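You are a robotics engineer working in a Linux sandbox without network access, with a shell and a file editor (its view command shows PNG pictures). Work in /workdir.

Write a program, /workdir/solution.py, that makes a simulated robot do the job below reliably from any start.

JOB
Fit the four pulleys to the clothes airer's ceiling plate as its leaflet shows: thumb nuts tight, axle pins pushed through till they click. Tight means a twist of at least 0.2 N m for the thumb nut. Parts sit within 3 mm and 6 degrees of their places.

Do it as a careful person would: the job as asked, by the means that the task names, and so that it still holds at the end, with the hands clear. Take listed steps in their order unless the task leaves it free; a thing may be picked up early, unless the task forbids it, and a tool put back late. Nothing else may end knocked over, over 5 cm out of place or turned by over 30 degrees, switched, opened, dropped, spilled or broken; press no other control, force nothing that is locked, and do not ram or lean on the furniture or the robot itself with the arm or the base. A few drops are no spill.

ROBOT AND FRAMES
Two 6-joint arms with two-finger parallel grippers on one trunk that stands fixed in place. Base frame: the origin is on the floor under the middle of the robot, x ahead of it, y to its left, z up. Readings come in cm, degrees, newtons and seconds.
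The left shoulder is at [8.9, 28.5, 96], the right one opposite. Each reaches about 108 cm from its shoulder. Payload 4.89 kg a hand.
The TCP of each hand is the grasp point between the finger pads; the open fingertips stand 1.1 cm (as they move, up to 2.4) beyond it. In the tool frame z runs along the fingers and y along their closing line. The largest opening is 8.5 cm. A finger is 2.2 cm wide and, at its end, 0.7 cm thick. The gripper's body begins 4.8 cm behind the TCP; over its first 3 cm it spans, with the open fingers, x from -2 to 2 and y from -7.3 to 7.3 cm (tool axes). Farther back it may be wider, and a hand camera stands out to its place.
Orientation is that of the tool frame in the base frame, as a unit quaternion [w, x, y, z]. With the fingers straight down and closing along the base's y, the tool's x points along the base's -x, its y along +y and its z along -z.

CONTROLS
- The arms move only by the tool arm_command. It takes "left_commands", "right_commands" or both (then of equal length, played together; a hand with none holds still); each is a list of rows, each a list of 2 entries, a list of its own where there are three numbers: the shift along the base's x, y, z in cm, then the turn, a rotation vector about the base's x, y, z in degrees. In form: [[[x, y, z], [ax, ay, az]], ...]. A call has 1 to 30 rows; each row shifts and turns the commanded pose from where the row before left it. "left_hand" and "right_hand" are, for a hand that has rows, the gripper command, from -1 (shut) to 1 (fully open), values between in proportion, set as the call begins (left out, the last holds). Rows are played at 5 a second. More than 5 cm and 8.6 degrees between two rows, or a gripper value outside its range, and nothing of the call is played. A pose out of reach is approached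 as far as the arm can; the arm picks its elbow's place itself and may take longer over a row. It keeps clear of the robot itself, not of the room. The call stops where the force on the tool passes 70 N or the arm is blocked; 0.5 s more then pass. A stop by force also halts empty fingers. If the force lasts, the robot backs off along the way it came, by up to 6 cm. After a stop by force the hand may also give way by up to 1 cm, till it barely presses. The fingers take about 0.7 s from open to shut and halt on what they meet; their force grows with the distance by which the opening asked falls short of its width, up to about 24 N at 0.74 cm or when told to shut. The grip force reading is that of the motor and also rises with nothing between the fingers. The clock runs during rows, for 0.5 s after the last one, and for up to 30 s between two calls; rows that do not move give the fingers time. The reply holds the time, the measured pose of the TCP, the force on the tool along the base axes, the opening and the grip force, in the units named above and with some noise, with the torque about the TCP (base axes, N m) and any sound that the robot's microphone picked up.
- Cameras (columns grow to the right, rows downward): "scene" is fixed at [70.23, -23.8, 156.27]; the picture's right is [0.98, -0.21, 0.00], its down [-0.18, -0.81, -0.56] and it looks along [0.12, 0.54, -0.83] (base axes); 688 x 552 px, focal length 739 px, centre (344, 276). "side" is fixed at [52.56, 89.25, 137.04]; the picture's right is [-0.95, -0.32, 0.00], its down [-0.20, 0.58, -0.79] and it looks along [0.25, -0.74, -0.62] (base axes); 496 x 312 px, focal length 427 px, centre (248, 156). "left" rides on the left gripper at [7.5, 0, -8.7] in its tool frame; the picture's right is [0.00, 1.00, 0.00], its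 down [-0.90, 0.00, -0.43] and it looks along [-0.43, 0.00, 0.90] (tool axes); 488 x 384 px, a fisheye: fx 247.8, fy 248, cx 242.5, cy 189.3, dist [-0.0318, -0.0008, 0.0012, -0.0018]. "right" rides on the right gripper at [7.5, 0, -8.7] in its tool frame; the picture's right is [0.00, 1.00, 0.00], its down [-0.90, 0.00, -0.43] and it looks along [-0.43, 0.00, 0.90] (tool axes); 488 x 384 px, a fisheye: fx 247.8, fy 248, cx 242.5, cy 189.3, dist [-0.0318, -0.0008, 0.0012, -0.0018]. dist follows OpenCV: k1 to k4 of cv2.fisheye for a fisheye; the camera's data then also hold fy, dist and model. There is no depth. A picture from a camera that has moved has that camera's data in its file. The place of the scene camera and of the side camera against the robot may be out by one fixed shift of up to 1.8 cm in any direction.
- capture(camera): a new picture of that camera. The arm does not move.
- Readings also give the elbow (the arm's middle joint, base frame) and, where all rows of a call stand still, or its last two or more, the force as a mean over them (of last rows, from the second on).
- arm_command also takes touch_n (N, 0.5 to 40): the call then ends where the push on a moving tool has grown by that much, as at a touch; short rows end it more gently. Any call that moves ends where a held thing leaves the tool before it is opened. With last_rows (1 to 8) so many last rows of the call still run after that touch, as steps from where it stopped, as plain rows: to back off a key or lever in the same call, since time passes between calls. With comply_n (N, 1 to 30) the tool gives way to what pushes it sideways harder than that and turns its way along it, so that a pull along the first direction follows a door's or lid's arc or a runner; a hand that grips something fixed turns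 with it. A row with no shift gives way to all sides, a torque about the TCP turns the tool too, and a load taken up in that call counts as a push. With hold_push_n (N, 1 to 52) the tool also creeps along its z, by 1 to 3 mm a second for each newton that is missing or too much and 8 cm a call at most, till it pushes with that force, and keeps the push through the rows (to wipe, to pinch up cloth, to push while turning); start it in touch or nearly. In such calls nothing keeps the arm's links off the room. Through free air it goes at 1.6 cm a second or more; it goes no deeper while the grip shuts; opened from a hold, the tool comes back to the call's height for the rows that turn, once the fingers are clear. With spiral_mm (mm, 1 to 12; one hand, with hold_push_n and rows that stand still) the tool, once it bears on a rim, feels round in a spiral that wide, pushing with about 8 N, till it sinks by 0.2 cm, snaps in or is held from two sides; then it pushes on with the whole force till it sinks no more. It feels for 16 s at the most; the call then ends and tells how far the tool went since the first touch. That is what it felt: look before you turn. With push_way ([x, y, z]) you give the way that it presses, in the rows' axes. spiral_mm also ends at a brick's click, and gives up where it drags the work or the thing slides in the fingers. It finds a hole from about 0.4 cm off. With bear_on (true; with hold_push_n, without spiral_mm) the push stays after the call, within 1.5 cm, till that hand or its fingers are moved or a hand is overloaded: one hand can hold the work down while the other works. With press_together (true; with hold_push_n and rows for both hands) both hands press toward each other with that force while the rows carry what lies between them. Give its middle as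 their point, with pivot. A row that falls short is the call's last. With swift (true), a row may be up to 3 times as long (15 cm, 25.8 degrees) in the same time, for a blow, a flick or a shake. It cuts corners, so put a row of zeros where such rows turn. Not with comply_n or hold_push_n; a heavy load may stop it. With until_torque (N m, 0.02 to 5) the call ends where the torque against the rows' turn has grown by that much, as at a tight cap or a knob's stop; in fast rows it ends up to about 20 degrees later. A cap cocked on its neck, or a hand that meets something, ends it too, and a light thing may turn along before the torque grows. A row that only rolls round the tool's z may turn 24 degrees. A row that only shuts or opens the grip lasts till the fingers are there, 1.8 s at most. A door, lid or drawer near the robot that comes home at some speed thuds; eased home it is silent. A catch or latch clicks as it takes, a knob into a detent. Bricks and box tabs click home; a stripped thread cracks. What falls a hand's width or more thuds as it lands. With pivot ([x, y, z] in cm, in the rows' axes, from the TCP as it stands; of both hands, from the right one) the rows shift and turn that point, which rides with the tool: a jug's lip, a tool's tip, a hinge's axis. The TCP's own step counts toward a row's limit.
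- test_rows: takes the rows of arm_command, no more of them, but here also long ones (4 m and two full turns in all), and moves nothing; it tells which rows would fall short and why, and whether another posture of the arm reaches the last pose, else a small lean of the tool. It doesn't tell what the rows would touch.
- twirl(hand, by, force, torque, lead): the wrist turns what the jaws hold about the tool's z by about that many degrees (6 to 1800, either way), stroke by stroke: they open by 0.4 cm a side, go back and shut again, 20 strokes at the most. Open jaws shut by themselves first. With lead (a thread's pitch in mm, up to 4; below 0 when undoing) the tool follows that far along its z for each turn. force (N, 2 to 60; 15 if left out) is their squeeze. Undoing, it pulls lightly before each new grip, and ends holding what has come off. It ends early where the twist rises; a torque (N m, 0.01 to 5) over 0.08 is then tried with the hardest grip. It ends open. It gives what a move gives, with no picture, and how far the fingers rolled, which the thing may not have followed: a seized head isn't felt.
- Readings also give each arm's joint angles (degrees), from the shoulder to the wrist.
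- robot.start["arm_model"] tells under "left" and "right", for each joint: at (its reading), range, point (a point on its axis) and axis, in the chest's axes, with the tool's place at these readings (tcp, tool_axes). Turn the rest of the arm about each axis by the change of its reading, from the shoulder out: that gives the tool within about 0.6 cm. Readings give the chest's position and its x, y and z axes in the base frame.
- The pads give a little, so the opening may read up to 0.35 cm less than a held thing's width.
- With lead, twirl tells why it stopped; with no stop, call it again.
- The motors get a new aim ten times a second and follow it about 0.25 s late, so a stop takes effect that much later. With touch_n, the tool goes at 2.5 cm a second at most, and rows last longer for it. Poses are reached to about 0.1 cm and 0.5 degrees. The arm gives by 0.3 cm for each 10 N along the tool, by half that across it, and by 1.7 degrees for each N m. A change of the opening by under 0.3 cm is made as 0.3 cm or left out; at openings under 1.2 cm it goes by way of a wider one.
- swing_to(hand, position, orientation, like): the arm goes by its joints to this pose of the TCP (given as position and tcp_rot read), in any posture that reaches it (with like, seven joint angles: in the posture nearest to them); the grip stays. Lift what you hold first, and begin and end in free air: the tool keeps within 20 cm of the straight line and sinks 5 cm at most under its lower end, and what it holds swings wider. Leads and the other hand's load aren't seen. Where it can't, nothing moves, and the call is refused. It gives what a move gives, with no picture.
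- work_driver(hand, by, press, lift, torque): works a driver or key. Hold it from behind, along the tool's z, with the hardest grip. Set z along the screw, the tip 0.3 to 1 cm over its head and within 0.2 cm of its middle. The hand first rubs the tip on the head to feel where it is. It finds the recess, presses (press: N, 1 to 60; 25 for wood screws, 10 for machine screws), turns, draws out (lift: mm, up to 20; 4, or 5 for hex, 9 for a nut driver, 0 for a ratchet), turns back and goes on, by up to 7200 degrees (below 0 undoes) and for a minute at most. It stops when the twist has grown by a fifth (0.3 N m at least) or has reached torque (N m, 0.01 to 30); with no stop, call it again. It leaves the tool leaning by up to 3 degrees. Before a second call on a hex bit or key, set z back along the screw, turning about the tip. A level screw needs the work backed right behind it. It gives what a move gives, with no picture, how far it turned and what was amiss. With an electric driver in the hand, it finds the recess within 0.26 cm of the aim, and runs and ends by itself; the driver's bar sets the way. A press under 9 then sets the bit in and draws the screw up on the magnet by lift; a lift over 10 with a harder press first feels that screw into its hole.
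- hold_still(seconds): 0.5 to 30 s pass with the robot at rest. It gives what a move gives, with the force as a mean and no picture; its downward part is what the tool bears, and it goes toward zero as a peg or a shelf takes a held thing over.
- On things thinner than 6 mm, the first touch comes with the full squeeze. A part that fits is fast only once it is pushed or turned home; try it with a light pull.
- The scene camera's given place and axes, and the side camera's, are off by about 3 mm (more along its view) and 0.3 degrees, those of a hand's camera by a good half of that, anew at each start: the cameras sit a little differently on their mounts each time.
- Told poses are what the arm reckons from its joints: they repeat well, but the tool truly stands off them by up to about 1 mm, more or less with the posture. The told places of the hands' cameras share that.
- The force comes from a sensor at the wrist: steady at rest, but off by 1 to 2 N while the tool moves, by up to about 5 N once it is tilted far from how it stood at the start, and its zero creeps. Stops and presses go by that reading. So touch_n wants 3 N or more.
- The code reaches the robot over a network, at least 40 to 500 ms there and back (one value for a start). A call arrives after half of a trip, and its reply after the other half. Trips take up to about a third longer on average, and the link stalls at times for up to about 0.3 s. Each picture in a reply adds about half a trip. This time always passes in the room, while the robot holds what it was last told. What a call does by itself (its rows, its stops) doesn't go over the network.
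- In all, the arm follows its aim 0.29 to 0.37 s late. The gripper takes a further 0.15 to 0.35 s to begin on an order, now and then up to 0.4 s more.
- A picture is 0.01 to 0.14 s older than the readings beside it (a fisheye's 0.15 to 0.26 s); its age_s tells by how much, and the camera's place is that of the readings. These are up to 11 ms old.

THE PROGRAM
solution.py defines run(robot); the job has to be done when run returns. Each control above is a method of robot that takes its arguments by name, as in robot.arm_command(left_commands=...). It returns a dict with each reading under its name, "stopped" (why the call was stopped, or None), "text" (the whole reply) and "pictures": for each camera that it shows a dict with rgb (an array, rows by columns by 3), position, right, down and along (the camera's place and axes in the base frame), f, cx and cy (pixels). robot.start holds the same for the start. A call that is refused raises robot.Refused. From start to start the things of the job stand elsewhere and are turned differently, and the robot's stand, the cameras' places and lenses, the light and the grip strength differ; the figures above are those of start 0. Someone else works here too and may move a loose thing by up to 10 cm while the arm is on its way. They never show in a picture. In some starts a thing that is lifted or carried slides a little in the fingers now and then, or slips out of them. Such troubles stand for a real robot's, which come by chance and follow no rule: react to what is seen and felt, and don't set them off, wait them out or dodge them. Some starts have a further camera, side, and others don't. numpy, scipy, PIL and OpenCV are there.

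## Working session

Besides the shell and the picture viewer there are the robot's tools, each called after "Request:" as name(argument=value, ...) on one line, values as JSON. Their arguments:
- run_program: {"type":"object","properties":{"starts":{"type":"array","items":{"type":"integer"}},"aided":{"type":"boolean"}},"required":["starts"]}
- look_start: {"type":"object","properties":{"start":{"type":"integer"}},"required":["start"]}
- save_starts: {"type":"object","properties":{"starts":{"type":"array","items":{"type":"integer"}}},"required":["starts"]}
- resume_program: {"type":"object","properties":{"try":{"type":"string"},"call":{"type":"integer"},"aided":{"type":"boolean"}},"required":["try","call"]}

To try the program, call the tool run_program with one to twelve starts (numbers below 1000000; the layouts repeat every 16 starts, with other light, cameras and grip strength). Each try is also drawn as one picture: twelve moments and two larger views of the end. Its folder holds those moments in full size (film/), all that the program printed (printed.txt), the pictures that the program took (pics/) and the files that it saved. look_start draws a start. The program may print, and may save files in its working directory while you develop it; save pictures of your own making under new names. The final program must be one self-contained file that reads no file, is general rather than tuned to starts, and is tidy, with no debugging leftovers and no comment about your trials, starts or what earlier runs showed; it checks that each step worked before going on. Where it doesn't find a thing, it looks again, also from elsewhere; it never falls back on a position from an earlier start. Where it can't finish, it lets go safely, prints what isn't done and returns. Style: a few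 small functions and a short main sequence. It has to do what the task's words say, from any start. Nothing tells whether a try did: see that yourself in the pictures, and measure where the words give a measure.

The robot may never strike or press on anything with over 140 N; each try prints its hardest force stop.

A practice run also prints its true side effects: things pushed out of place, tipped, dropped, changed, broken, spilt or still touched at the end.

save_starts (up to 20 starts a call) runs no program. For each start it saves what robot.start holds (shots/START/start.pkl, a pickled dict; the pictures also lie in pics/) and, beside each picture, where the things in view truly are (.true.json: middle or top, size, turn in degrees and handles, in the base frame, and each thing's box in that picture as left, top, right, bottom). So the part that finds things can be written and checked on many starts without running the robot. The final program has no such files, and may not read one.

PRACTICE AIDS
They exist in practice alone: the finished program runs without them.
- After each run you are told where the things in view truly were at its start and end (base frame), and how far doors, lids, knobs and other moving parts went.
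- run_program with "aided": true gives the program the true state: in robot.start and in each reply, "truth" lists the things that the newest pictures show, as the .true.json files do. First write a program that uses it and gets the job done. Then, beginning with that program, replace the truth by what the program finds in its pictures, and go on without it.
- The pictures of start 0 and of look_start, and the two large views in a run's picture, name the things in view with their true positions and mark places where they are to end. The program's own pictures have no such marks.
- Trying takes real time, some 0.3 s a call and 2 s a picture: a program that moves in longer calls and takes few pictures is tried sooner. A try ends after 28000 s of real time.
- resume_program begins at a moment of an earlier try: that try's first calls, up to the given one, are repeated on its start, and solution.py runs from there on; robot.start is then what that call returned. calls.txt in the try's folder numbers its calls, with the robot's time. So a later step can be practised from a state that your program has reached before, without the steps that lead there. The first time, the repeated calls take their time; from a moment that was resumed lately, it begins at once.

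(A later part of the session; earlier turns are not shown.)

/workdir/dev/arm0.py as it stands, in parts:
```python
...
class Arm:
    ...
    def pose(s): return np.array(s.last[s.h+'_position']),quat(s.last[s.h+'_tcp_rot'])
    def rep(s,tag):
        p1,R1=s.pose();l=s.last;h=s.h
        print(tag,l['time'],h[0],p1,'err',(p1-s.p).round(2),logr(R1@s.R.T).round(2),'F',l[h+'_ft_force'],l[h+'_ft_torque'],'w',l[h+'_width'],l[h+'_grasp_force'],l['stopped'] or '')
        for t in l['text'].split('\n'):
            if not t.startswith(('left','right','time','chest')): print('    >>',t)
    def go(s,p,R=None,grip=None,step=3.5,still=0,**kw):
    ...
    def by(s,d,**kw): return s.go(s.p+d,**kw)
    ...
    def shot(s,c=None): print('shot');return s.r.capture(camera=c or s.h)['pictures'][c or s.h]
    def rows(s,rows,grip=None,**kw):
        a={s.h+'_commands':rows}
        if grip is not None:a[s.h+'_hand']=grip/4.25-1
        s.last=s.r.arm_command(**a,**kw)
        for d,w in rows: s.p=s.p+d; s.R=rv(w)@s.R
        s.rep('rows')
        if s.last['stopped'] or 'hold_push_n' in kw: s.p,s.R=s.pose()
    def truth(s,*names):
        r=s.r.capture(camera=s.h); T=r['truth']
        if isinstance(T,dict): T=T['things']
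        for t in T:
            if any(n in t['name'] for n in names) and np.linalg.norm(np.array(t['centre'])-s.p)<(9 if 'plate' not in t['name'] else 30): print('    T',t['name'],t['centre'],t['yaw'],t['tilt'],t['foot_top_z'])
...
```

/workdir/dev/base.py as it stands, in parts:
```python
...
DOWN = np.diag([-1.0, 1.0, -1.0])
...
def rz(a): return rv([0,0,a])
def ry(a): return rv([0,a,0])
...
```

```bash
cd /workdir; cut -c1-200 runs/011_start0/printed.txt | grep -v '>> stopped' | head -150
```

```text
go 436.6 l [81.09 37.34 75.21] err [0.14 0.12 0.01] [ 0.18 -0.15 -0.34] F [3.5, 3.0, 1.4] [0.02, 0.03, -0.08] w 3.56 0.0 
rows 439.2 l [80.95 37.18 75.16] err [ 0.   -0.04 -0.04] [ 0.18 -0.15 -0.18] F [0.2, -1.0, -0.1] [0.0, 0.14, 0.09] w 2.52 23.5 
    T thumb nut [81.0, 37.2, 73.4] 119.0 0 [72.7, 74.1]
rows 441.6 l [81.03 37.22 75.17] err [ 0.08  0.   -0.03] [-0.04 -0.23 -0.15] F [1.2, 0.9, -0.1] [-0.07, -0.05, 0.0] w 2.56 23.6 
    T ceiling plate [79.1, 26.3, 72.9] -88.0 0 [72.0, 73.9]
    T thumb nut [81.0, 37.2, 73.4] 120.0 0 [72.7, 74.1]
TH 0.06
rows 444.6 l [80.99 37.22 75.14] err [ 0.04  0.   -0.06] [ 0.09 -0.13 -0.04] F [-0.1, -0.1, 0.1] [0.01, -0.03, 0.0] w 3.64 0.1 
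rows 447.3 l [81.04 37.21 75.15] err [ 0.09 -0.01 -0.05] [ 0.07 -0.25 -0.04] F [0.5, 1.9, 0.4] [0.02, -0.06, 0.05] w 2.56 23.9 
rows 448.5 l [81.03 37.2  75.15] err [ 0.08 -0.02 -0.05] [-0.   -0.35 69.96] F [-0.1, 2.3, 0.2] [0.05, -0.01, -0.03] w 2.56 23.9 stopped in row 2 (left hand): the torque grew by the amount asked; the 
    T ceiling plate [79.1, 26.3, 72.9] -88.0 0 [72.0, 73.9]
    T thumb nut [81.0, 37.2, 73.4] 120.0 0 [72.7, 74.1]
TH 0.1
rows 451.3 l [81.01 37.22 75.15] err [-0.02  0.02  0.  ] [-0.02 -0.11  0.23] F [-0.3, 0.1, 0.3] [-0.03, -0.07, 0.0] w 3.64 0.0 
rows 453.9 l [81.04 37.2  75.15] err [0.01 0.   0.  ] [-0.02 -0.11  0.34] F [-0.3, 1.2, 1.1] [-0.1, 0.04, 0.06] w 2.56 23.6 
rows 455.3 l [81.04 37.2  75.15] err [0.01 0.   0.  ] [-0.02 -0.26 40.11] F [-0.5, 1.8, 0.5] [0.04, -0.07, -0.03] w 2.56 23.6 stopped in row 2 (left hand): the torque grew by the amount asked; the com
    T ceiling plate [79.1, 26.3, 72.9] -88.0 0 [72.0, 73.9]
    T thumb nut [81.0, 37.2, 73.4] 120.0 0 [72.7, 74.1]
TH 0.15
rows 458.2 l [81.02 37.19 75.15] err [-0.02 -0.01  0.  ] [-0.02 -0.11 -0.11] F [-0.3, -0.2, -0.1] [0.03, -0.05, 0.01] w 3.64 0.0 
rows 460.9 l [81.06 37.2  75.15] err [0.02 0.   0.  ] [-0.02 -0.11 -0.11] F [-1.5, -2.7, 1.3] [0.05, 0.03, 0.05] w 2.56 24.1 
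rows 462.3 l [81.05 37.2  75.14] err [ 0.01  0.   -0.01] [-0.22 -0.14 39.41] F [-1.1, 1.0, 0.5] [0.02, 0.01, -0.02] w 2.56 23.8 stopped in row 2 (left hand): the torque grew by the amount asked; the c
    T ceiling plate [79.1, 26.3, 72.9] -88.0 0 [72.0, 73.9]
    T thumb nut [81.0, 37.2, 73.4] 120.0 0 [72.7, 74.1]
TH 0.2
rows 465.0 l [81.04 37.19 75.15] err [-0.01 -0.01  0.01] [-0.   -0.    0.11] F [-0.2, 0.2, -0.2] [-0.03, -0.05, 0.01] w 3.64 0.0 
rows 467.5 l [81.08 37.18 75.16] err [ 0.03 -0.02  0.02] [ 0.07 -0.25  0.23] F [2.1, -1.4, 0.6] [-0.02, 0.01, 0.05] w 2.56 23.6 
rows 471.5 l [81.01 37.18 75.12] err [-0.04 -0.02 -0.02] [-0.07  0.22 12.09] F [-1.0, 0.4, -0.1] [0.0, -0.01, -0.05] w 2.52 24.3 stopped in row 13 (left hand): the torque grew by the amount asked; the
    T ceiling plate [79.1, 26.3, 72.9] -88.0 0 [72.0, 73.9]
    T thumb nut [81.0, 37.2, 73.4] 120.0 0 [72.7, 74.1]
TH 0.25
rows 474.3 l [81.   37.19 75.13] err [-0.01  0.01  0.01] [ 0.1  -0.05  0.11] F [-0.4, -0.1, 0.1] [0.01, -0.06, 0.01] w 3.64 0.2 
rows 476.8 l [81.01 37.15 75.14] err [ 0.   -0.03  0.02] [-0.05 -0.1   0.26] F [-0.1, 0.0, 0.2] [0.05, -0.17, 0.06] w 2.52 24.3 
rows 482.3 l [80.93 37.19 75.14] err [-0.08  0.01  0.02] [-0.    0.22  0.36] F [-2.9, -1.0, 0.1] [0.01, -0.05, 0.17] w 2.6 23.7 
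    T ceiling plate [79.1, 26.3, 72.9] -88.0 0 [72.0, 73.9]
    T thumb nut [81.0, 37.2, 73.4] 119.0 0 [72.7, 74.1]
TH 0.3
rows 485.1 l [81.02 37.23 75.19] err [0.01 0.05 0.07] [0.08 0.14 0.2 ] F [1.3, 0.7, 1.7] [-0.01, -0.04, 0.0] w 3.56 0.0 
rows 487.6 l [80.94 37.18 75.15] err [-0.07  0.    0.03] [0.08 0.3  0.2 ] F [-2.5, 0.1, -0.2] [0.02, 0.05, 0.03] w 2.6 23.7 
rows 492.4 l [80.9  37.16 75.15] err [-0.11 -0.02  0.03] [ 0.1   0.23 12.99] F [-2.0, 1.6, 0.3] [0.02, 0.03, -0.06] w 2.56 24.3 stopped in row 13 (left hand): the torque grew by the amount asked; the 
    T ceiling plate [79.1, 26.3, 72.9] -88.0 0 [72.0, 73.9]
    T thumb nut [80.9, 37.2, 73.4] 118.0 0 [72.7, 74.1]
SP 8 0.25
rows 495.3 l [80.93 37.12 75.21] err [ 0.03 -0.04  0.06] [0.  0.  0.1] F [0.4, -1.2, 2.6] [-0.06, 0.01, 0.04] w 3.68 0.1 
go 497.3 l [81.03 37.34 75.21] err [0.08 0.12 0.01] [ 0.07  0.09 -0.1 ] F [3.5, 3.5, 2.1] [-0.02, 0.02, -0.09] w 3.6 0.0 
rows 499.8 l [80.94 37.26 75.17] err [-0.01  0.04 -0.03] [ 0.15  0.18 -0.02] F [-1.5, 2.0, 0.1] [0.04, -0.13, 0.07] w 2.52 23.2 
rows 502.5 l [80.91 37.17 75.18] err [-0.04 -0.05 -0.02] [ 0.22  0.07 28.01] F [-1.8, 0.6, 0.6] [-0.02, 0.04, -0.07] w 2.56 23.2 stopped in row 6 (left hand): the torque grew by the amount asked; the 
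    T ceiling plate [79.1, 26.3, 72.9] -88.0 0 [72.0, 73.9]
    T thumb nut [80.9, 37.2, 73.4] 118.0 0 [72.7, 74.1]
SP 8 0.3
rows 505.3 l [80.94 37.14 75.21] err [ 0.03 -0.03  0.03] [-0.1  -0.06  0.16] F [0.9, -1.4, 2.3] [-0.09, 0.06, 0.06] w 3.6 0.1 
go 507.4 l [80.99 37.31 75.25] err [0.04 0.09 0.05] [-0.01  0.16  0.3 ] F [2.8, 2.8, 2.5] [0.05, 0.07, -0.07] w 3.51 0.0 
rows 509.9 l [80.96 37.14 75.13] err [ 0.01 -0.08 -0.07] [-0.09  0.07  0.39] F [0.8, -2.5, 0.2] [-0.05, -0.19, 0.07] w 2.52 24.2 
rows 512.4 l [80.94 37.25 75.16] err [-0.01  0.03 -0.04] [-0.22  0.29 28.68] F [-2.4, -0.1, 0.5] [0.08, 0.09, -0.06] w 2.56 23.6 stopped in row 7 (left hand): the torque grew by the amount asked; the 
    T ceiling plate [79.1, 26.3, 72.9] -88.0 0 [72.0, 73.9]
    T thumb nut [80.9, 37.2, 73.4] 118.0 0 [72.7, 74.1]
SP 8 0.36
rows 516.1 l [80.96 37.19 75.26] err [ 0.02 -0.06  0.1 ] [ 0.16 -0.04  0.16] F [0.4, -1.7, 2.5] [0.0, -0.01, 0.04] w 3.64 0.0 
go 518.1 l [80.99 37.32 75.25] err [0.04 0.1  0.05] [ 0.56  0.13 -0.02] F [2.8, 3.7, 2.4] [0.02, 0.03, -0.09] w 3.6 0.1 
rows 520.7 l [80.94 37.21 75.17] err [-0.01 -0.01 -0.03] [0.24 0.1  0.14] F [-0.4, 2.1, 0.2] [0.05, 0.05, 0.04] w 2.52 23.1 
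rows 523.4 l [80.86 37.1  75.19] err [-0.09 -0.12 -0.01] [ 0.22  0.07 27.09] F [-1.1, 1.2, 0.2] [-0.02, 0.0, -0.08] w 2.56 23.3 stopped in row 7 (left hand): the torque grew by the amount asked; the c
    T ceiling plate [79.1, 26.3, 72.9] -88.0 0 [72.0, 73.9]
    T thumb nut [80.9, 37.2, 73.4] 118.0 0 [72.7, 74.1]
SP 22 0.3
rows 526.2 l [80.9  37.06 75.22] err [ 0.04 -0.04  0.03] [ 0.06 -0.1   0.41] F [0.0, -1.7, 2.6] [-0.04, -0.02, 0.05] w 3.6 0.1 
go 528.4 l [80.99 37.23 75.25] err [0.04 0.01 0.05] [ 0.26 -0.22  0.23] F [0.8, 1.6, 3.3] [0.02, 0.03, -0.04] w 3.56 0.1 
rows 530.9 l [80.93 37.17 75.14] err [-0.02 -0.05 -0.06] [-0.07 -0.09  0.39] F [-2.7, -2.2, 1.4] [-0.09, -0.07, 0.08] w 2.52 23.6 
rows 532.6 l [80.92 37.18 75.19] err [-0.03 -0.04 -0.01] [ 0.01  0.12 73.34] F [-2.8, 1.5, 2.4] [0.06, 0.04, -0.07] w 2.56 23.5 stopped in row 3 (left hand): the torque grew by the amount asked; the c
    T ceiling plate [79.1, 26.3, 72.9] -88.0 0 [72.0, 73.9]
    T thumb nut [80.9, 37.2, 73.4] 118.0 0 [72.7, 74.1]
SP 22 0.4
rows 535.7 l [80.96 37.16 75.26] err [ 0.04 -0.02  0.07] [-0.1  -0.06  0.26] F [0.4, -1.8, 2.7] [0.01, 0.03, 0.04] w 3.56 0.2 
go 537.8 l [80.97 37.28 75.25] err [0.02 0.06 0.05] [-0.01  0.16  0.23] F [1.0, 1.2, 3.5] [0.01, 0.03, -0.04] w 3.56 0.0 
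rows 540.6 l [80.92 37.18 75.26] err [-0.03 -0.04  0.06] [-0.06 -0.25  0.71] F [-0.1, 1.0, 5.3] [0.02, -0.02, 0.07] w 2.52 23.6 
rows 542.2 l [80.89 37.17 75.24] err [-0.06 -0.05  0.04] [-0.26 -0.1  72.42] F [-0.9, 2.1, 2.3] [0.1, -0.09, -0.05] w 2.6 23.7 stopped in row 3 (left hand): the torque grew by the amount asked; the co
    T ceiling plate [79.1, 26.3, 72.9] -88.0 0 [72.0, 73.9]
    T thumb nut [80.9, 37.2, 73.4] 118.0 0 [72.7, 74.1]
SP 22 0.5
rows 545.1 l [80.96 37.15 75.12] err [ 0.07 -0.02 -0.12] [-0.43  0.27  0.67] F [1.7, -0.8, 0.5] [-0.02, -0.05, 0.03] w 3.6 0.1 
go 547.2 l [81.01 37.27 75.25] err [0.06 0.05 0.05] [-0.16 -0.01  1.03] F [0.2, 3.4, 5.1] [0.05, 0.1, -0.09] w 3.56 0.1 
rows 549.9 l [80.94 37.18 75.3 ] err [-0.01 -0.04  0.1 ] [-0.07 -0.09  1.2 ] F [-1.2, 1.7, 5.4] [0.01, 0.03, 0.01] w 2.52 23.6 
rows 551.7 l [80.85 37.07 75.18] err [-0.1  -0.15 -0.02] [-0.55  0.79 72.77] F [-0.6, 1.0, 3.1] [0.01, 0.1, -0.08] w 2.56 23.9 stopped in row 3 (left hand): the torque grew by the amount asked; the co
    T ceiling plate [79.1, 26.4, 72.9] -88.0 0 [72.0, 73.9]
    T thumb nut [81.0, 37.2, 73.4] 118.0 0 [72.7, 74.1]
rows 554.4 l [80.96 37.02 75.04] err [ 0.11 -0.05 -0.14] [-0.04 -0.16  0.32] F [2.2, -0.1, -0.4] [-0.06, -0.12, 0.06] w 3.6 0.0 
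go 555.9 l [80.82 37.08 81.05] err [-0.03  0.01 -0.13] [ 0.06 -0.1   0.32] F [-0.1, 0.4, 0.1] [-0.06, -0.04, 0.01] w 3.56 0.0 
go 557.6 r [77.07 20.67 80.1 ] err [-0.44 -0.11 -2.91] [-0.73  1.6   0.08] F [-0.2, 0.3, 0.3] [-0.05, -0.02, -0.06] w 0.0 19.8 
```

```bash
cd /workdir; sed -n '100,116p' runs/006_start0/calls.txt | tr '\n' ';'; cat > dev/e8.py <<'EOF'
def run(robot):
    L=Arm(robot,'left');Rt=Arm(robot,'right')
    H=np.array([78.3,26.3,72.4])+rz(5)@[-1,-7.2,0]; HR=rz(40)@ry(-22)@DOWN; H=H-2.4*HR[:,2]
    Rt.go(H+[0,0,8],HR,grip=0);Rt.go(H+[0,0,.7]);Rt.by([0,0,-1.5],step=.2,touch_n=4)
    Rt.rows([Z]*8,hold_push_n=20,push_way=[0,0,-1],bear_on=True)
    S=np.array([79.67,37.23,75.25])
    L.go(S,rz(60)@DOWN,grip=3.6);L.truth('nut','plate')
    for th in (.09,.14,.2,.25,.3):
        print('TH',th)
        L.last=robot.twirl(hand='left',by=240,force=24,torque=th,lead=1.0);L.p,L.R=L.pose();L.rep('twirl');L.truth('nut','plate')
        if th==.3:break
        L.go(S,rz(0)@DOWN);L.rows([Z]*4,grip=0)
        L.rows([[[0,0,0],[0,0,12]]]*5);L.truth('nut','plate')
        L.rows([Z]*3,grip=3.6)
    L.by([0,0,6]);Rt.p,Rt.R=Rt.pose();Rt.by([0,0,8])
EOF
cat dev/base.py dev/arm0.py dev/e8.py > solution.py
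```

```text
100 187.7 s arm_command;101 188.2 s capture;102 191.1 s arm_command;103 191.6 s capture;104 193.4 s arm_command;105 195.5 s arm_command;106 197.3 s arm_command;107 197.7 s capture;108 202.6 s arm_command;109 203.0 s capture;110 205.1 s arm_command;111 206.6 s arm_command;112 207.1 s capture;113 211.0 s arm_command;114 214.1 s arm_command;115 221.5 s arm_command;116 222.0 s capture;
```

Request:
resume_program(try="runs/006_start0", call=120, aided=true)

```text
start 0: the program ran to its end; ended at 394 s after 38 calls; force stops 0; side effects: none; picture: runs/012_start0/film.png
truly, at the start (base frame, cm): ceiling plate middle [78.5, 26.3, 72.9], turned -86.0 degrees; pulley yoke middle [93.1, 42.5, 73.7], turned -67.0 degrees; pulley wheel middle [69.9, 47.8, 74.4], turned -92.0 degrees; pulley yoke middle [94.8, 31.6, 73.7], turned -120.0 degrees; pulley wheel middle [74.9, 47.6, 74.4], turned -92.0 degrees; pulley yoke middle [93.7, 24.6, 73.7], turned -96.0 degrees; pulley wheel middle [79.9, 47.4, 74.4], turned -92.0 degrees; pulley yoke middle [97.0, 17.8, 73.7], turned -110.0 degrees; pulley wheel middle [84.9, 47.3, 74.4], turned -92.0 degrees; thumb nut middle [88.0, 10.5, 72.7], turned 164.0 degrees; axle pin middle [65.4, 37.0, 73.5], turned -88.0 degrees; thumb nut middle [102.0, 10.6, 72.7], turned -117.0 degrees; axle pin middle [65.5, 32.0, 73.5], turned -88.0 degrees; thumb nut middle [69.7, 6.0, 72.7], turned -36.0 degrees; axle pin middle [65.7, 27.0, 73.5], turned -88.0 degrees; thumb nut middle [75.6, 6.5, 72.7], turned 133.0 degrees
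truly, at the end (base frame, cm): ceiling plate middle [78.3, 26.3, 72.9], turned -85.0 degrees; pulley yoke middle [77.5, 37.1, 74.1], turned -87.0 degrees; pulley wheel middle [69.9, 47.8, 74.4], turned -92.0 degrees; pulley yoke middle [94.8, 31.6, 73.7], turned -120.0 degrees; pulley wheel middle [74.9, 47.6, 74.4], turned -92.0 degrees; pulley yoke middle [93.7, 24.6, 73.7], turned -96.0 degrees; pulley wheel middle [79.9, 47.4, 74.4], turned -92.0 degrees; pulley yoke middle [97.0, 17.8, 73.7], turned -110.0 degrees; pulley wheel middle [75.0, 37.0, 74.9], turned -87.0 degrees; thumb nut middle [88.0, 10.5, 72.7], turned 164.0 degrees; axle pin middle [65.4, 37.0, 73.5], turned -88.0 degrees; thumb nut middle [102.0, 10.6, 72.7], turned -117.0 degrees; axle pin middle [65.5, 32.0, 73.5], turned -88.0 degrees; thumb nut middle [69.7, 6.0, 72.7], turned -36.0 degrees; axle pin middle [65.7, 27.0, 73.5], turned -88.0 degrees; thumb nut middle [79.7, 37.2, 73.4], turned 123.0 degrees
: 28.0
    >> strokes: 2
    >> stopped: the twist at the wrist rose to the torque asked for
    T ceiling plate [78.3, 26.3, 72.9] -85.0 0 [72.0, 73.9]
    T thumb nut [79.7, 37.2, 73.4] 126.0 0 [72.7, 74.1]
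go 324.3 l [79.78 37.22 75.18] err [ 0.11 -0.01 -0.07] [-0.11 -0.23 -0.11] F [0.0, 0.0, 0.0] [-0.02, -0.01, 0.01] w 3.84 0.1 
rows 326.8 l [79.76 37.27 75.23] err [ 0.09  0.04 -0.02] [ 0.   -0.34  0.  ] F [2.3, 0.5, 0.9] [-0.04, -0.03, -0.02] w 2.56 23.4 
rows 329.0 l [79.7  37.29 75.19] err [ 0.03  0.06 -0.06] [-0.02  0.26  0.1 ] F [-2.2, 1.7, 0.3] [0.0, -0.05, -0.03] w 2.52 23.6 
    T ceiling plate [78.3, 26.3, 72.9] -85.0 0 [72.0, 73.9]
    T thumb nut [79.7, 37.2, 73.4] 164.0 0 [72.7, 74.1]
rows 332.0 l [79.75 37.25 75.24] err [ 0.08  0.02 -0.01] [-0.02  0.26  0.16] F [-0.3, -0.6, 0.1] [0.08, -0.05, 0.0] w 3.64 0.0 
TH 0.25
twirl 347.6 l [79.64 37.2  75.33] err [0. 0. 0.] [0. 0. 0.] F [-0.4, 0.0, 0.1] [0.0, -0.09, -0.01] w 3.84 0.1 the twist at the wrist rose to the torque asked for
    >> fingers rolled: 28.0
    >> strokes: 2
    >> stopped: the twist at the wrist rose to the torque asked for
    T ceiling plate [78.3, 26.3, 72.9] -85.0 0 [72.0, 73.9]
    T thumb nut [79.7, 37.2, 73.4] 125.0 0 [72.7, 74.1]
go 351.4 l [79.7  37.24 75.23] err [ 0.03  0.01 -0.02] [0.34 0.23 0.  ] F [-0.2, -0.1, -0.1] [0.0, -0.04, 0.0] w 3.84 0.0 
rows 354.0 l [79.61 37.24 75.25] err [-0.06  0.01  0.  ] [0.46 0.23 0.11] F [-2.3, 1.7, 1.6] [0.07, 0.01, 0.0] w 2.56 24.3 
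rows 356.1 l [79.69 37.28 75.21] err [ 0.02  0.05 -0.04] [0.   0.   0.26] F [1.4, 0.8, 0.1] [0.0, -0.02, -0.01] w 2.52 23.7 
    T ceiling plate [78.3, 26.3, 72.9] -85.0 0 [72.0, 73.9]
    T thumb nut [79.7, 37.2, 73.4] 164.0 0 [72.7, 74.1]
rows 358.9 l [79.69 37.2  75.23] err [ 0.02 -0.03 -0.02] [0.   0.   0.16] F [-0.3, 0.2, -0.1] [-0.04, -0.07, 0.01] w 3.64 0.0 
TH 0.3
twirl 389.6 l [79.7  37.26 75.33] err [0. 0. 0.] [0. 0. 0.] F [-0.1, -0.2, 0.2] [0.02, -0.03, 0.01] w 3.79 0.1 the twist at the wrist rose to the torque asked for
    >> fingers rolled: 206.0
    >> strokes: 4
    >> stopped: the twist at the wrist rose to the torque asked for
    T ceiling plate [78.3, 26.3, 72.9] -85.0 0 [72.0, 73.9]
    T thumb nut [79.7, 37.2, 73.4] 123.0 0 [72.7, 74.1]
go 391.8 l [79.59 37.22 81.3 ] err [-0.11 -0.04 -0.03] [0. 0. 0.] F [-0.2, 0.1, -0.4] [-0.01, -0.03, 0.0] w 3.79 0.0 
go 393.5 r [77.27 18.47 81.86] err [ 0.02  0.04 -1.17] [-0.12  0.32  0.02] F [-0.4, 0.3, 0.7] [-0.07, -0.03, -0.05] w 0.0 19.5
```

```bash
cd /workdir; cut -c1-420 runs/012_start0/printed.txt | head -150
```

```text
go 244.7 r [77.22 18.46 82.58] err [-0.02 -0.   -0.05] [ 0.21 -0.02  0.07] F [-0.4, 0.2, 0.0] [-0.01, -0.04, -0.03] w 0.0 19.4 
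go 246.4 r [77.24 18.45 75.35] err [-0.   -0.01  0.02] [ 0.21 -0.02  0.07] F [-0.9, -0.5, 0.3] [0.04, -0.12, 0.0] w 0.0 19.5 
go 248.3 r [77.26 18.43 75.04] err [ 0.02 -0.03  1.21] [ 0.21 -0.02  0.07] F [-0.9, 0.2, 1.1] [-0.02, -0.13, -0.03] w 0.0 19.3 stopped in row 5 (right hand): the force on the tool changed by as much as was asked; the commanded pose now lies on the row's line, as far along as the tool got
    >> stopped in row 5 (right hand): the force on the tool changed by as much as was asked; the commanded pose now lies on the row's line, as far along as the tool got
rows 251.0 r [77.25 18.43 75.03] err [-0.01  0.   -0.01] [ 0.01 -0.36 -0.04] F [-5.8, -3.2, 19.9] [-0.14, 0.02, -0.04] w 0.0 14.2 
go 253.2 l [79.58 37.21 75.27] err [-0.09 -0.02  0.02] [ 0.17 -0.3   0.16] F [-0.1, -0.1, 0.2] [0.0, -0.02, 0.01] w 3.56 0.0 
    T ceiling plate [78.3, 26.3, 72.9] -85.0 0 [72.0, 73.9]
    T thumb nut [79.7, 37.2, 73.4] -144.0 0 [72.7, 74.1]
TH 0.09
twirl 270.0 l [79.65 37.24 75.27] err [0. 0. 0.] [0. 0. 0.] F [-0.2, -0.1, 0.1] [0.01, -0.04, 0.01] w 3.96 0.1 the twist at the wrist rose to the torque asked for
    >> fingers rolled: 80.0
    >> strokes: 3
    >> stopped: the twist at the wrist rose to the torque asked for
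    T ceiling plate [78.3, 26.3, 72.9] -85.0 0 [72.0, 73.9]
    T thumb nut [79.7, 37.2, 73.4] 133.0 0 [72.7, 74.1]
go 272.5 l [79.63 37.24 75.31] err [-0.04  0.01  0.06] [0.   0.   0.34] F [-0.2, 0.1, 0.1] [-0.03, -0.05, 0.01] w 3.96 0.0 
rows 274.8 l [79.68 37.24 75.36] err [0.01 0.01 0.11] [0.11 0.   0.23] F [1.8, 0.5, 1.0] [0.01, -0.05, -0.01] w 2.52 23.7 
rows 276.9 l [79.67 37.27 75.37] err [0.   0.04 0.12] [0.1  0.06 0.  ] F [2.0, 0.7, 1.9] [0.01, -0.01, -0.03] w 2.52 23.5 
    T ceiling plate [78.3, 26.3, 72.9] -85.0 0 [72.0, 73.9]
    T thumb nut [79.7, 37.2, 73.4] -167.0 0 [72.7, 74.1]
rows 279.7 l [79.65 37.2  75.33] err [-0.02 -0.03  0.08] [-0.21  0.14  0.  ] F [-0.2, -0.3, 0.5] [0.04, -0.04, 0.02] w 3.64 0.0 
TH 0.14
twirl 295.4 l [79.66 37.21 75.24] err [0. 0. 0.] [0. 0. 0.] F [0.1, 0.0, 0.0] [-0.01, 0.0, -0.01] w 3.84 0.1 the twist at the wrist rose to the torque asked for
    >> fingers rolled: 61.0
    >> strokes: 3
    >> stopped: the twist at the wrist rose to the torque asked for
    T ceiling plate [78.3, 26.3, 72.9] -85.0 0 [72.0, 73.9]
    T thumb nut [79.7, 37.2, 73.4] 124.0 0 [72.7, 74.1]
go 297.7 l [79.66 37.25 75.22] err [-0.01  0.02 -0.03] [0.   0.23 0.46] F [-0.3, 0.1, -0.1] [-0.02, -0.05, 0.0] w 3.84 0.0 
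rows 300.1 l [79.63 37.24 75.27] err [-0.04  0.01  0.02] [0.   0.23 0.34] F [0.0, -0.2, 0.1] [0.09, -0.06, -0.03] w 2.6 23.9 
rows 302.1 l [79.65 37.2  75.2 ] err [-0.02 -0.03 -0.05] [-0.06  0.1   0.26] F [0.6, -2.6, 0.2] [-0.01, 0.01, -0.02] w 2.52 24.0 
    T ceiling plate [78.3, 26.3, 72.9] -85.0 0 [72.0, 73.9]
    T thumb nut [79.7, 37.2, 73.4] 164.0 0 [72.7, 74.1]
rows 305.0 l [79.62 37.29 75.27] err [-0.05  0.06  0.02] [-0.06  0.1   0.41] F [0.2, -0.1, 0.1] [0.01, 0.01, 0.0] w 3.64 0.0 
TH 0.2
twirl 320.3 l [79.61 37.27 75.32] err [0. 0. 0.] [0. 0. 0.] F [0.1, -0.1, 0.2] [0.01, 0.0, 0.0] w 3.84 0.0 the twist at the wrist rose to the torque asked for
    >> fingers rolled: 28.0
    >> strokes: 2
    >> stopped: the twist at the wrist rose to the torque asked for
    T ceiling plate [78.3, 26.3, 72.9] -85.0 0 [72.0, 73.9]
    T thumb nut [79.7, 37.2, 73.4] 126.0 0 [72.7, 74.1]
go 324.3 l [79.78 37.22 75.18] err [ 0.11 -0.01 -0.07] [-0.11 -0.23 -0.11] F [0.0, 0.0, 0.0] [-0.02, -0.01, 0.01] w 3.84 0.1 
rows 326.8 l [79.76 37.27 75.23] err [ 0.09  0.04 -0.02] [ 0.   -0.34  0.  ] F [2.3, 0.5, 0.9] [-0.04, -0.03, -0.02] w 2.56 23.4 
rows 329.0 l [79.7  37.29 75.19] err [ 0.03  0.06 -0.06] [-0.02  0.26  0.1 ] F [-2.2, 1.7, 0.3] [0.0, -0.05, -0.03] w 2.52 23.6 
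    T ceiling plate [78.3, 26.3, 72.9] -85.0 0 [72.0, 73.9]
    T thumb nut [79.7, 37.2, 73.4] 164.0 0 [72.7, 74.1]
rows 332.0 l [79.75 37.25 75.24] err [ 0.08  0.02 -0.01] [-0.02  0.26  0.16] F [-0.3, -0.6, 0.1] [0.08, -0.05, 0.0] w 3.64 0.0 
TH 0.25
twirl 347.6 l [79.64 37.2  75.33] err [0. 0. 0.] [0. 0. 0.] F [-0.4, 0.0, 0.1] [0.0, -0.09, -0.01] w 3.84 0.1 the twist at the wrist rose to the torque asked for
    >> fingers rolled: 28.0
    >> strokes: 2
    >> stopped: the twist at the wrist rose to the torque asked for
    T ceiling plate [78.3, 26.3, 72.9] -85.0 0 [72.0, 73.9]
    T thumb nut [79.7, 37.2, 73.4] 125.0 0 [72.7, 74.1]
go 351.4 l [79.7  37.24 75.23] err [ 0.03  0.01 -0.02] [0.34 0.23 0.  ] F [-0.2, -0.1, -0.1] [0.0, -0.04, 0.0] w 3.84 0.0 
rows 354.0 l [79.61 37.24 75.25] err [-0.06  0.01  0.  ] [0.46 0.23 0.11] F [-2.3, 1.7, 1.6] [0.07, 0.01, 0.0] w 2.56 24.3 
rows 356.1 l [79.69 37.28 75.21] err [ 0.02  0.05 -0.04] [0.   0.   0.26] F [1.4, 0.8, 0.1] [0.0, -0.02, -0.01] w 2.52 23.7 
    T ceiling plate [78.3, 26.3, 72.9] -85.0 0 [72.0, 73.9]
    T thumb nut [79.7, 37.2, 73.4] 164.0 0 [72.7, 74.1]
rows 358.9 l [79.69 37.2  75.23] err [ 0.02 -0.03 -0.02] [0.   0.   0.16] F [-0.3, 0.2, -0.1] [-0.04, -0.07, 0.01] w 3.64 0.0 
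TH 0.3
twirl 389.6 l [79.7  37.26 75.33] err [0. 0. 0.] [0. 0. 0.] F [-0.1, -0.2, 0.2] [0.02, -0.03, 0.01] w 3.79 0.1 the twist at the wrist rose to the torque asked for
    >> fingers rolled: 206.0
    >> strokes: 4
    >> stopped: the twist at the wrist rose to the torque asked for
    T ceiling plate [78.3, 26.3, 72.9] -85.0 0 [72.0, 73.9]
    T thumb nut [79.7, 37.2, 73.4] 123.0 0 [72.7, 74.1]
go 391.8 l [79.59 37.22 81.3 ] err [-0.11 -0.04 -0.03] [0. 0. 0.] F [-0.2, 0.1, -0.4] [-0.01, -0.03, 0.0] w 3.79 0.0 
go 393.5 r [77.27 18.47 81.86] err [ 0.02  0.04 -1.17] [-0.12  0.32  0.02] F [-0.4, 0.3, 0.7] [-0.07, -0.03, -0.05] w 0.0 19.5 
```

```bash
cd /workdir; cat > dev/e9.py <<'EOF'
def tr(robot,name,near):
    T=robot.capture(camera='left')['truth']
    if isinstance(T,dict): T=T['things']
    T=[t for t in T if name in t['name']]
    t=min(T,key=lambda t:np.linalg.norm(np.array(t['centre'])-near)); return np.array(t['centre']),t['yaw']
def run(robot):
    L=Arm(robot,'left')
    YR=rz(3);C=np.array([75.0,37.05,74.9]);a=YR[:,0];b=YR[:,1]
    T=C-5.5*a+[0,0,1.94]
    L.go(T+[0,0,3],YR@DOWN);L.go(T,still=2)
    L.by(2.6*a,step=.1,touch_n=3);L.truth('pin','plate','wheel')
    L.rows([Z]*3,grip=2.4);L.p,L.R=L.pose();L.by([0,0,5]);L.truth('pin','plate','wheel','yoke')
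    yc,yy=tr(robot,'yoke',C);pc,_=tr(robot,'pin',C);YR=rz(yy+90);a=YR[:,0];C=yc-2.475*a;C[2]=74.95
    back=(pc-C)@a-2.05;print('head back',back)
    SR=YR@ry(-8)@rz(-90)@DOWN
    mid=C+a*(back+1.05)/2+[0,0,.25];w=1.05-back+.15
    T=mid-2.2*SR[:,2]
    L.go(T+[0,0,4],SR,grip=w+.8);L.shot();L.go(T,step=.5,touch_n=4);L.shot()
    L.rows([Z],grip=w)
    while w>3.7:
        w-=.4
        L.rows([[list(.2*a),[0,0,0]],Z],grip=w);L.truth('pin','plate')
    L.rows([Z],grip=0);L.truth('pin','plate')
    L.rows([Z],grip=4.6);L.by([0,0,5]);L.truth('pin','plate','wheel','yoke')
EOF
cat dev/base.py dev/arm0.py dev/e9.py > solution.py
```

```text
(no output)
```

Request:
resume_program(try="runs/006_start0", call=149, aided=true)

```text
start 0: the program ran to its end; ended at 341 s after 33 calls; force stops 0; side effects: none; picture: runs/013_start0/film.png
truly, at the start (base frame, cm): ceiling plate middle [78.5, 26.3, 72.9], turned -86.0 degrees; pulley yoke middle [93.1, 42.5, 73.7], turned -67.0 degrees; pulley wheel middle [69.9, 47.8, 74.4], turned -92.0 degrees; pulley yoke middle [94.8, 31.6, 73.7], turned -120.0 degrees; pulley wheel middle [74.9, 47.6, 74.4], turned -92.0 degrees; pulley yoke middle [93.7, 24.6, 73.7], turned -96.0 degrees; pulley wheel middle [79.9, 47.4, 74.4], turned -92.0 degrees; pulley yoke middle [97.0, 17.8, 73.7], turned -110.0 degrees; pulley wheel middle [84.9, 47.3, 74.4], turned -92.0 degrees; thumb nut middle [88.0, 10.5, 72.7], turned 164.0 degrees; axle pin middle [65.4, 37.0, 73.5], turned -88.0 degrees; thumb nut middle [102.0, 10.6, 72.7], turned -117.0 degrees; axle pin middle [65.5, 32.0, 73.5], turned -88.0 degrees; thumb nut middle [69.7, 6.0, 72.7], turned -36.0 degrees; axle pin middle [65.7, 27.0, 73.5],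 turned -88.0 degrees; thumb nut middle [75.6, 6.5, 72.7], turned 133.0 degrees
truly, at the end (base frame, cm): ceiling plate middle [77.9, 26.3, 72.9], turned -84.0 degrees; pulley yoke middle [77.0, 37.1, 74.1], turned -85.0 degrees; pulley wheel middle [69.9, 47.8, 74.4], turned -92.0 degrees; pulley yoke middle [94.8, 31.6, 73.7], turned -120.0 degrees; pulley wheel middle [74.9, 47.6, 74.4], turned -92.0 degrees; pulley yoke middle [93.7, 24.6, 73.7], turned -96.0 degrees; pulley wheel middle [79.9, 47.4, 74.4], turned -92.0 degrees; pulley yoke middle [97.0, 17.8, 73.7], turned -110.0 degrees; pulley wheel middle [74.5, 36.9, 74.9], turned -85.0 degrees; thumb nut middle [88.0, 10.5, 72.7], turned 164.0 degrees; axle pin middle [71.3, 36.5, 72.7], turned -86.0 degrees; thumb nut middle [102.0, 10.6, 72.7], turned -117.0 degrees; axle pin middle [65.6, 32.0, 73.5], turned -88.0 degrees; thumb nut middle [69.7, 6.0, 72.7], turned -36.0 degrees; axle pin middle [65.7, 27.0, 73.5], turned -88.0 degrees; thumb nut middle [79.1, 37.3, 73.4], turned 123.0 degrees
72.66 36.88 77.37] err [ 0.    0.03 -0.01] [ 0.   -0.03  0.49] F [-0.2, -0.4, -0.2] [0.05, -0.05, 0.03] w 6.44 0.1 
rows 317.3 l [72.82 36.83 77.38] err [-0.04 -0.03  0.  ] [ 0.   -0.03  0.49] F [-0.5, -0.2, -0.3] [0.02, -0.08, 0.03] w 6.03 0.0 
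    T ceiling plate [78.3, 26.3, 72.9] -85.0 0 [72.0, 73.9]
    T axle pin [71.9, 36.7, 72.7] -87.0 90 [71.8, 73.6]
rows 320.2 l [73.06 36.9  77.4 ] err [0.   0.03 0.02] [ 0.   -0.03  0.49] F [-0.5, -0.1, 0.0] [0.0, -0.08, 0.01] w 5.56 0.1 
    T ceiling plate [78.3, 26.3, 72.9] -85.0 0 [72.0, 73.9]
    T axle pin [71.9, 36.7, 72.7] -87.0 90 [71.8, 73.6]
rows 323.0 l [73.27 36.95 77.38] err [0.01 0.07 0.  ] [ 0.   -0.03  0.49] F [-0.5, -0.3, -0.1] [0.03, -0.09, 0.02] w 5.17 0.1 
    T ceiling plate [78.3, 26.3, 72.9] -85.0 0 [72.0, 73.9]
    T axle pin [71.9, 36.7, 72.7] -87.0 90 [71.8, 73.6]
rows 325.1 l [73.45 36.89 77.39] err [-0.01  0.    0.01] [ 0.08 -0.11  0.58] F [0.7, -0.1, 0.8] [-0.02, -0.13, 0.01] w 4.8 0.5 
    T ceiling plate [78.3, 26.3, 72.9] -85.0 0 [72.0, 73.9]
    T axle pin [71.9, 36.6, 72.7] -86.0 90 [71.8, 73.6]
rows 328.0 l [73.62 36.91 77.41] err [-0.03  0.01  0.03] [ 0.01 -0.36  0.41] F [1.5, -0.8, 1.2] [0.02, -0.15, 0.01] w 4.44 1.5 
    T ceiling plate [78.3, 26.3, 72.9] -85.0 0 [72.0, 73.9]
    T axle pin [71.9, 36.6, 72.7] -86.0 90 [71.8, 73.6]
rows 330.8 l [73.85 36.99 77.28] err [-0.    0.08 -0.1 ] [ 0.01 -0.19  0.41] F [-0.5, -0.4, -0.5] [0.05, -0.08, 0.02] w 4.05 0.1 
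    T ceiling plate [78.3, 26.3, 72.9] -85.0 0 [72.0, 73.9]
    T axle pin [71.9, 36.6, 72.7] -86.0 90 [71.8, 73.6]
rows 333.5 l [74.04 36.92 77.31] err [-0.01  0.   -0.07] [ 0.01 -0.36  0.41] F [-0.2, -0.1, -0.2] [0.01, -0.05, 0.01] w 3.64 0.1 
    T ceiling plate [78.3, 26.3, 72.9] -85.0 0 [72.0, 73.9]
    T axle pin [71.9, 36.6, 72.7] -86.0 90 [71.8, 73.6]
rows 335.9 l [74.2  36.94 77.46] err [0.15 0.02 0.08] [ 0.   -0.36  0.57] F [3.3, 0.1, 1.9] [-0.04, -0.07, 0.12] w 2.2 24.1 
    T ceiling plate [77.9, 26.3, 72.9] -84.0 0 [72.0, 73.9]
    T axle pin [71.3, 36.5, 72.7] -86.0 90 [71.8, 73.6]
rows 338.8 l [74.21 36.94 77.46] err [0.16 0.02 0.08] [-0.09 -0.28  0.73] F [-0.7, 0.1, -0.1] [-0.04, -0.1, 0.01] w 4.63 0.0 
go 340.3 l [73.95 36.99 82.29] err [-0.1   0.07 -0.09] [-0.06 -0.28  0.24] F [-0.5, -0.1, -0.5] [0.02, -0.09, 0.01] w 4.63 0.1 
    T ceiling plate [77.9, 26.3, 72.9] -84.0 0 [72.0, 73.9]
    T pulley yoke [77.0, 37.1, 74.1] -85.0 90 [72.4, 75.8]
    T pulley wheel [74.5, 36.9, 74.9] -85.0 90 [73.0, 76.8]
```

```bash
cd /workdir; cut -c1-220 runs/013_start0/printed.txt | head -150
```

```text
go 295.1 l [69.51 36.8  79.81] err [ 0.    0.04 -0.03] [-0.34 -0.12 -0.25] F [-0.1, -0.1, -0.4] [0.01, -0.05, 0.0] w 1.36 23.9 
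go 296.8 l [69.51 36.81 76.83] err [ 0.    0.05 -0.01] [-0.34 -0.12 -0.25] F [-0.1, -0.2, 0.0] [0.02, -0.02, 0.0] w 1.36 23.6 
go 300.1 l [70.37 36.82 76.84] err [-1.73 -0.08  0.  ] [-0.34 -0.12 -0.25] F [-0.4, 0.1, -0.1] [-0.02, -0.06, 0.0] w 1.36 24.1 stopped in row 11 (left hand): the force on the tool changed by as much as was asked; the com
    >> stopped in row 11 (left hand): the force on the tool changed by as much as was asked; the commanded pose now lies on the row's line, as far along as the tool got
    T ceiling plate [78.3, 26.3, 72.9] -85.0 0 [72.0, 73.9]
    T pulley wheel [75.0, 36.9, 74.9] -87.0 90 [73.0, 76.8]
    T axle pin [72.1, 36.9, 74.9] -87.0 90 [74.2, 75.6]
    T axle pin [65.6, 32.0, 73.5] -88.0 90 [72.8, 74.2]
rows 302.8 l [70.39 36.9  76.83] err [ 0.02  0.08 -0.01] [0. 0. 0.] F [-0.3, -0.2, 0.1] [0.02, -0.06, 0.0] w 2.37 0.1 
go 304.3 l [70.34 36.92 81.81] err [-0.05  0.02 -0.02] [ 0.   -0.11  0.  ] F [-0.4, -0.1, -0.1] [0.01, -0.07, -0.01] w 2.37 0.1 
    T ceiling plate [78.3, 26.3, 72.9] -85.0 0 [72.0, 73.9]
    T pulley wheel [75.0, 36.9, 74.9] -87.0 90 [73.0, 76.8]
head back -5.188259777122791
go 309.9 l [72.64 36.87 81.38] err [-0.02  0.02  0.  ] [ 0.   -0.03  0.49] F [-0.4, 0.0, 0.0] [0.0, -0.07, 0.01] w 7.24 0.1 
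shot
go 313.3 l [72.66 36.88 77.36] err [ 0.    0.03 -0.02] [ 0.   -0.03  0.49] F [-0.2, -0.4, -0.3] [0.05, -0.04, 0.02] w 7.24 0.1 
shot
rows 315.8 l [72.66 36.88 77.37] err [ 0.    0.03 -0.01] [ 0.   -0.03  0.49] F [-0.2, -0.4, -0.2] [0.05, -0.05, 0.03] w 6.44 0.1 
rows 317.3 l [72.82 36.83 77.38] err [-0.04 -0.03  0.  ] [ 0.   -0.03  0.49] F [-0.5, -0.2, -0.3] [0.02, -0.08, 0.03] w 6.03 0.0 
    T ceiling plate [78.3, 26.3, 72.9] -85.0 0 [72.0, 73.9]
    T axle pin [71.9, 36.7, 72.7] -87.0 90 [71.8, 73.6]
rows 320.2 l [73.06 36.9  77.4 ] err [0.   0.03 0.02] [ 0.   -0.03  0.49] F [-0.5, -0.1, 0.0] [0.0, -0.08, 0.01] w 5.56 0.1 
    T ceiling plate [78.3, 26.3, 72.9] -85.0 0 [72.0, 73.9]
    T axle pin [71.9, 36.7, 72.7] -87.0 90 [71.8, 73.6]
rows 323.0 l [73.27 36.95 77.38] err [0.01 0.07 0.  ] [ 0.   -0.03  0.49] F [-0.5, -0.3, -0.1] [0.03, -0.09, 0.02] w 5.17 0.1 
    T ceiling plate [78.3, 26.3, 72.9] -85.0 0 [72.0, 73.9]
    T axle pin [71.9, 36.7, 72.7] -87.0 90 [71.8, 73.6]
rows 325.1 l [73.45 36.89 77.39] err [-0.01  0.    0.01] [ 0.08 -0.11  0.58] F [0.7, -0.1, 0.8] [-0.02, -0.13, 0.01] w 4.8 0.5 
    T ceiling plate [78.3, 26.3, 72.9] -85.0 0 [72.0, 73.9]
    T axle pin [71.9, 36.6, 72.7] -86.0 90 [71.8, 73.6]
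rows 328.0 l [73.62 36.91 77.41] err [-0.03  0.01  0.03] [ 0.01 -0.36  0.41] F [1.5, -0.8, 1.2] [0.02, -0.15, 0.01] w 4.44 1.5 
    T ceiling plate [78.3, 26.3, 72.9] -85.0 0 [72.0, 73.9]
    T axle pin [71.9, 36.6, 72.7] -86.0 90 [71.8, 73.6]
rows 330.8 l [73.85 36.99 77.28] err [-0.    0.08 -0.1 ] [ 0.01 -0.19  0.41] F [-0.5, -0.4, -0.5] [0.05, -0.08, 0.02] w 4.05 0.1 
    T ceiling plate [78.3, 26.3, 72.9] -85.0 0 [72.0, 73.9]
    T axle pin [71.9, 36.6, 72.7] -86.0 90 [71.8, 73.6]
rows 333.5 l [74.04 36.92 77.31] err [-0.01  0.   -0.07] [ 0.01 -0.36  0.41] F [-0.2, -0.1, -0.2] [0.01, -0.05, 0.01] w 3.64 0.1 
    T ceiling plate [78.3, 26.3, 72.9] -85.0 0 [72.0, 73.9]
    T axle pin [71.9, 36.6, 72.7] -86.0 90 [71.8, 73.6]
rows 335.9 l [74.2  36.94 77.46] err [0.15 0.02 0.08] [ 0.   -0.36  0.57] F [3.3, 0.1, 1.9] [-0.04, -0.07, 0.12] w 2.2 24.1 
    T ceiling plate [77.9, 26.3, 72.9] -84.0 0 [72.0, 73.9]
    T axle pin [71.3, 36.5, 72.7] -86.0 90 [71.8, 73.6]
rows 338.8 l [74.21 36.94 77.46] err [0.16 0.02 0.08] [-0.09 -0.28  0.73] F [-0.7, 0.1, -0.1] [-0.04, -0.1, 0.01] w 4.63 0.0 
go 340.3 l [73.95 36.99 82.29] err [-0.1   0.07 -0.09] [-0.06 -0.28  0.24] F [-0.5, -0.1, -0.5] [0.02, -0.09, 0.01] w 4.63 0.1 
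    T ceiling plate [77.9, 26.3, 72.9] -84.0 0 [72.0, 73.9]
    T pulley yoke [77.0, 37.1, 74.1] -85.0 90 [72.4, 75.8]
    T pulley wheel [74.5, 36.9, 74.9] -85.0 90 [73.0, 76.8]
```

```bash
cd /workdir; python3 - <<'EOF'
s=open('dev/e9.py').read()
s=s.replace("""    L.by(2.6*a,step=.1,touch_n=3);L.truth('pin','plate','wheel')
""","""    F0=np.array(L.last['left_mean force']);L.by(.6*a,still=2)
    for k in range(16):
        F=(np.array(L.last['left_mean force'])-F0)@YR;adv=(L.pose()[0]-T)@YR;print(k,'F',F.round(1),'adv',adv.round(2))
        if adv[0]>1.5:break
        d=np.array([.15 if F[0]>-2.5 else 0,F[1]/27*1.5,F[2]/22*1.5])
        L.by(YR@d,still=3)
    L.truth('pin','plate','wheel')
""")
open('dev/e9.py','w').write(s)
EOF
cat dev/base.py dev/arm0.py dev/e9.py > solution.py
```

```text
(no output)
```

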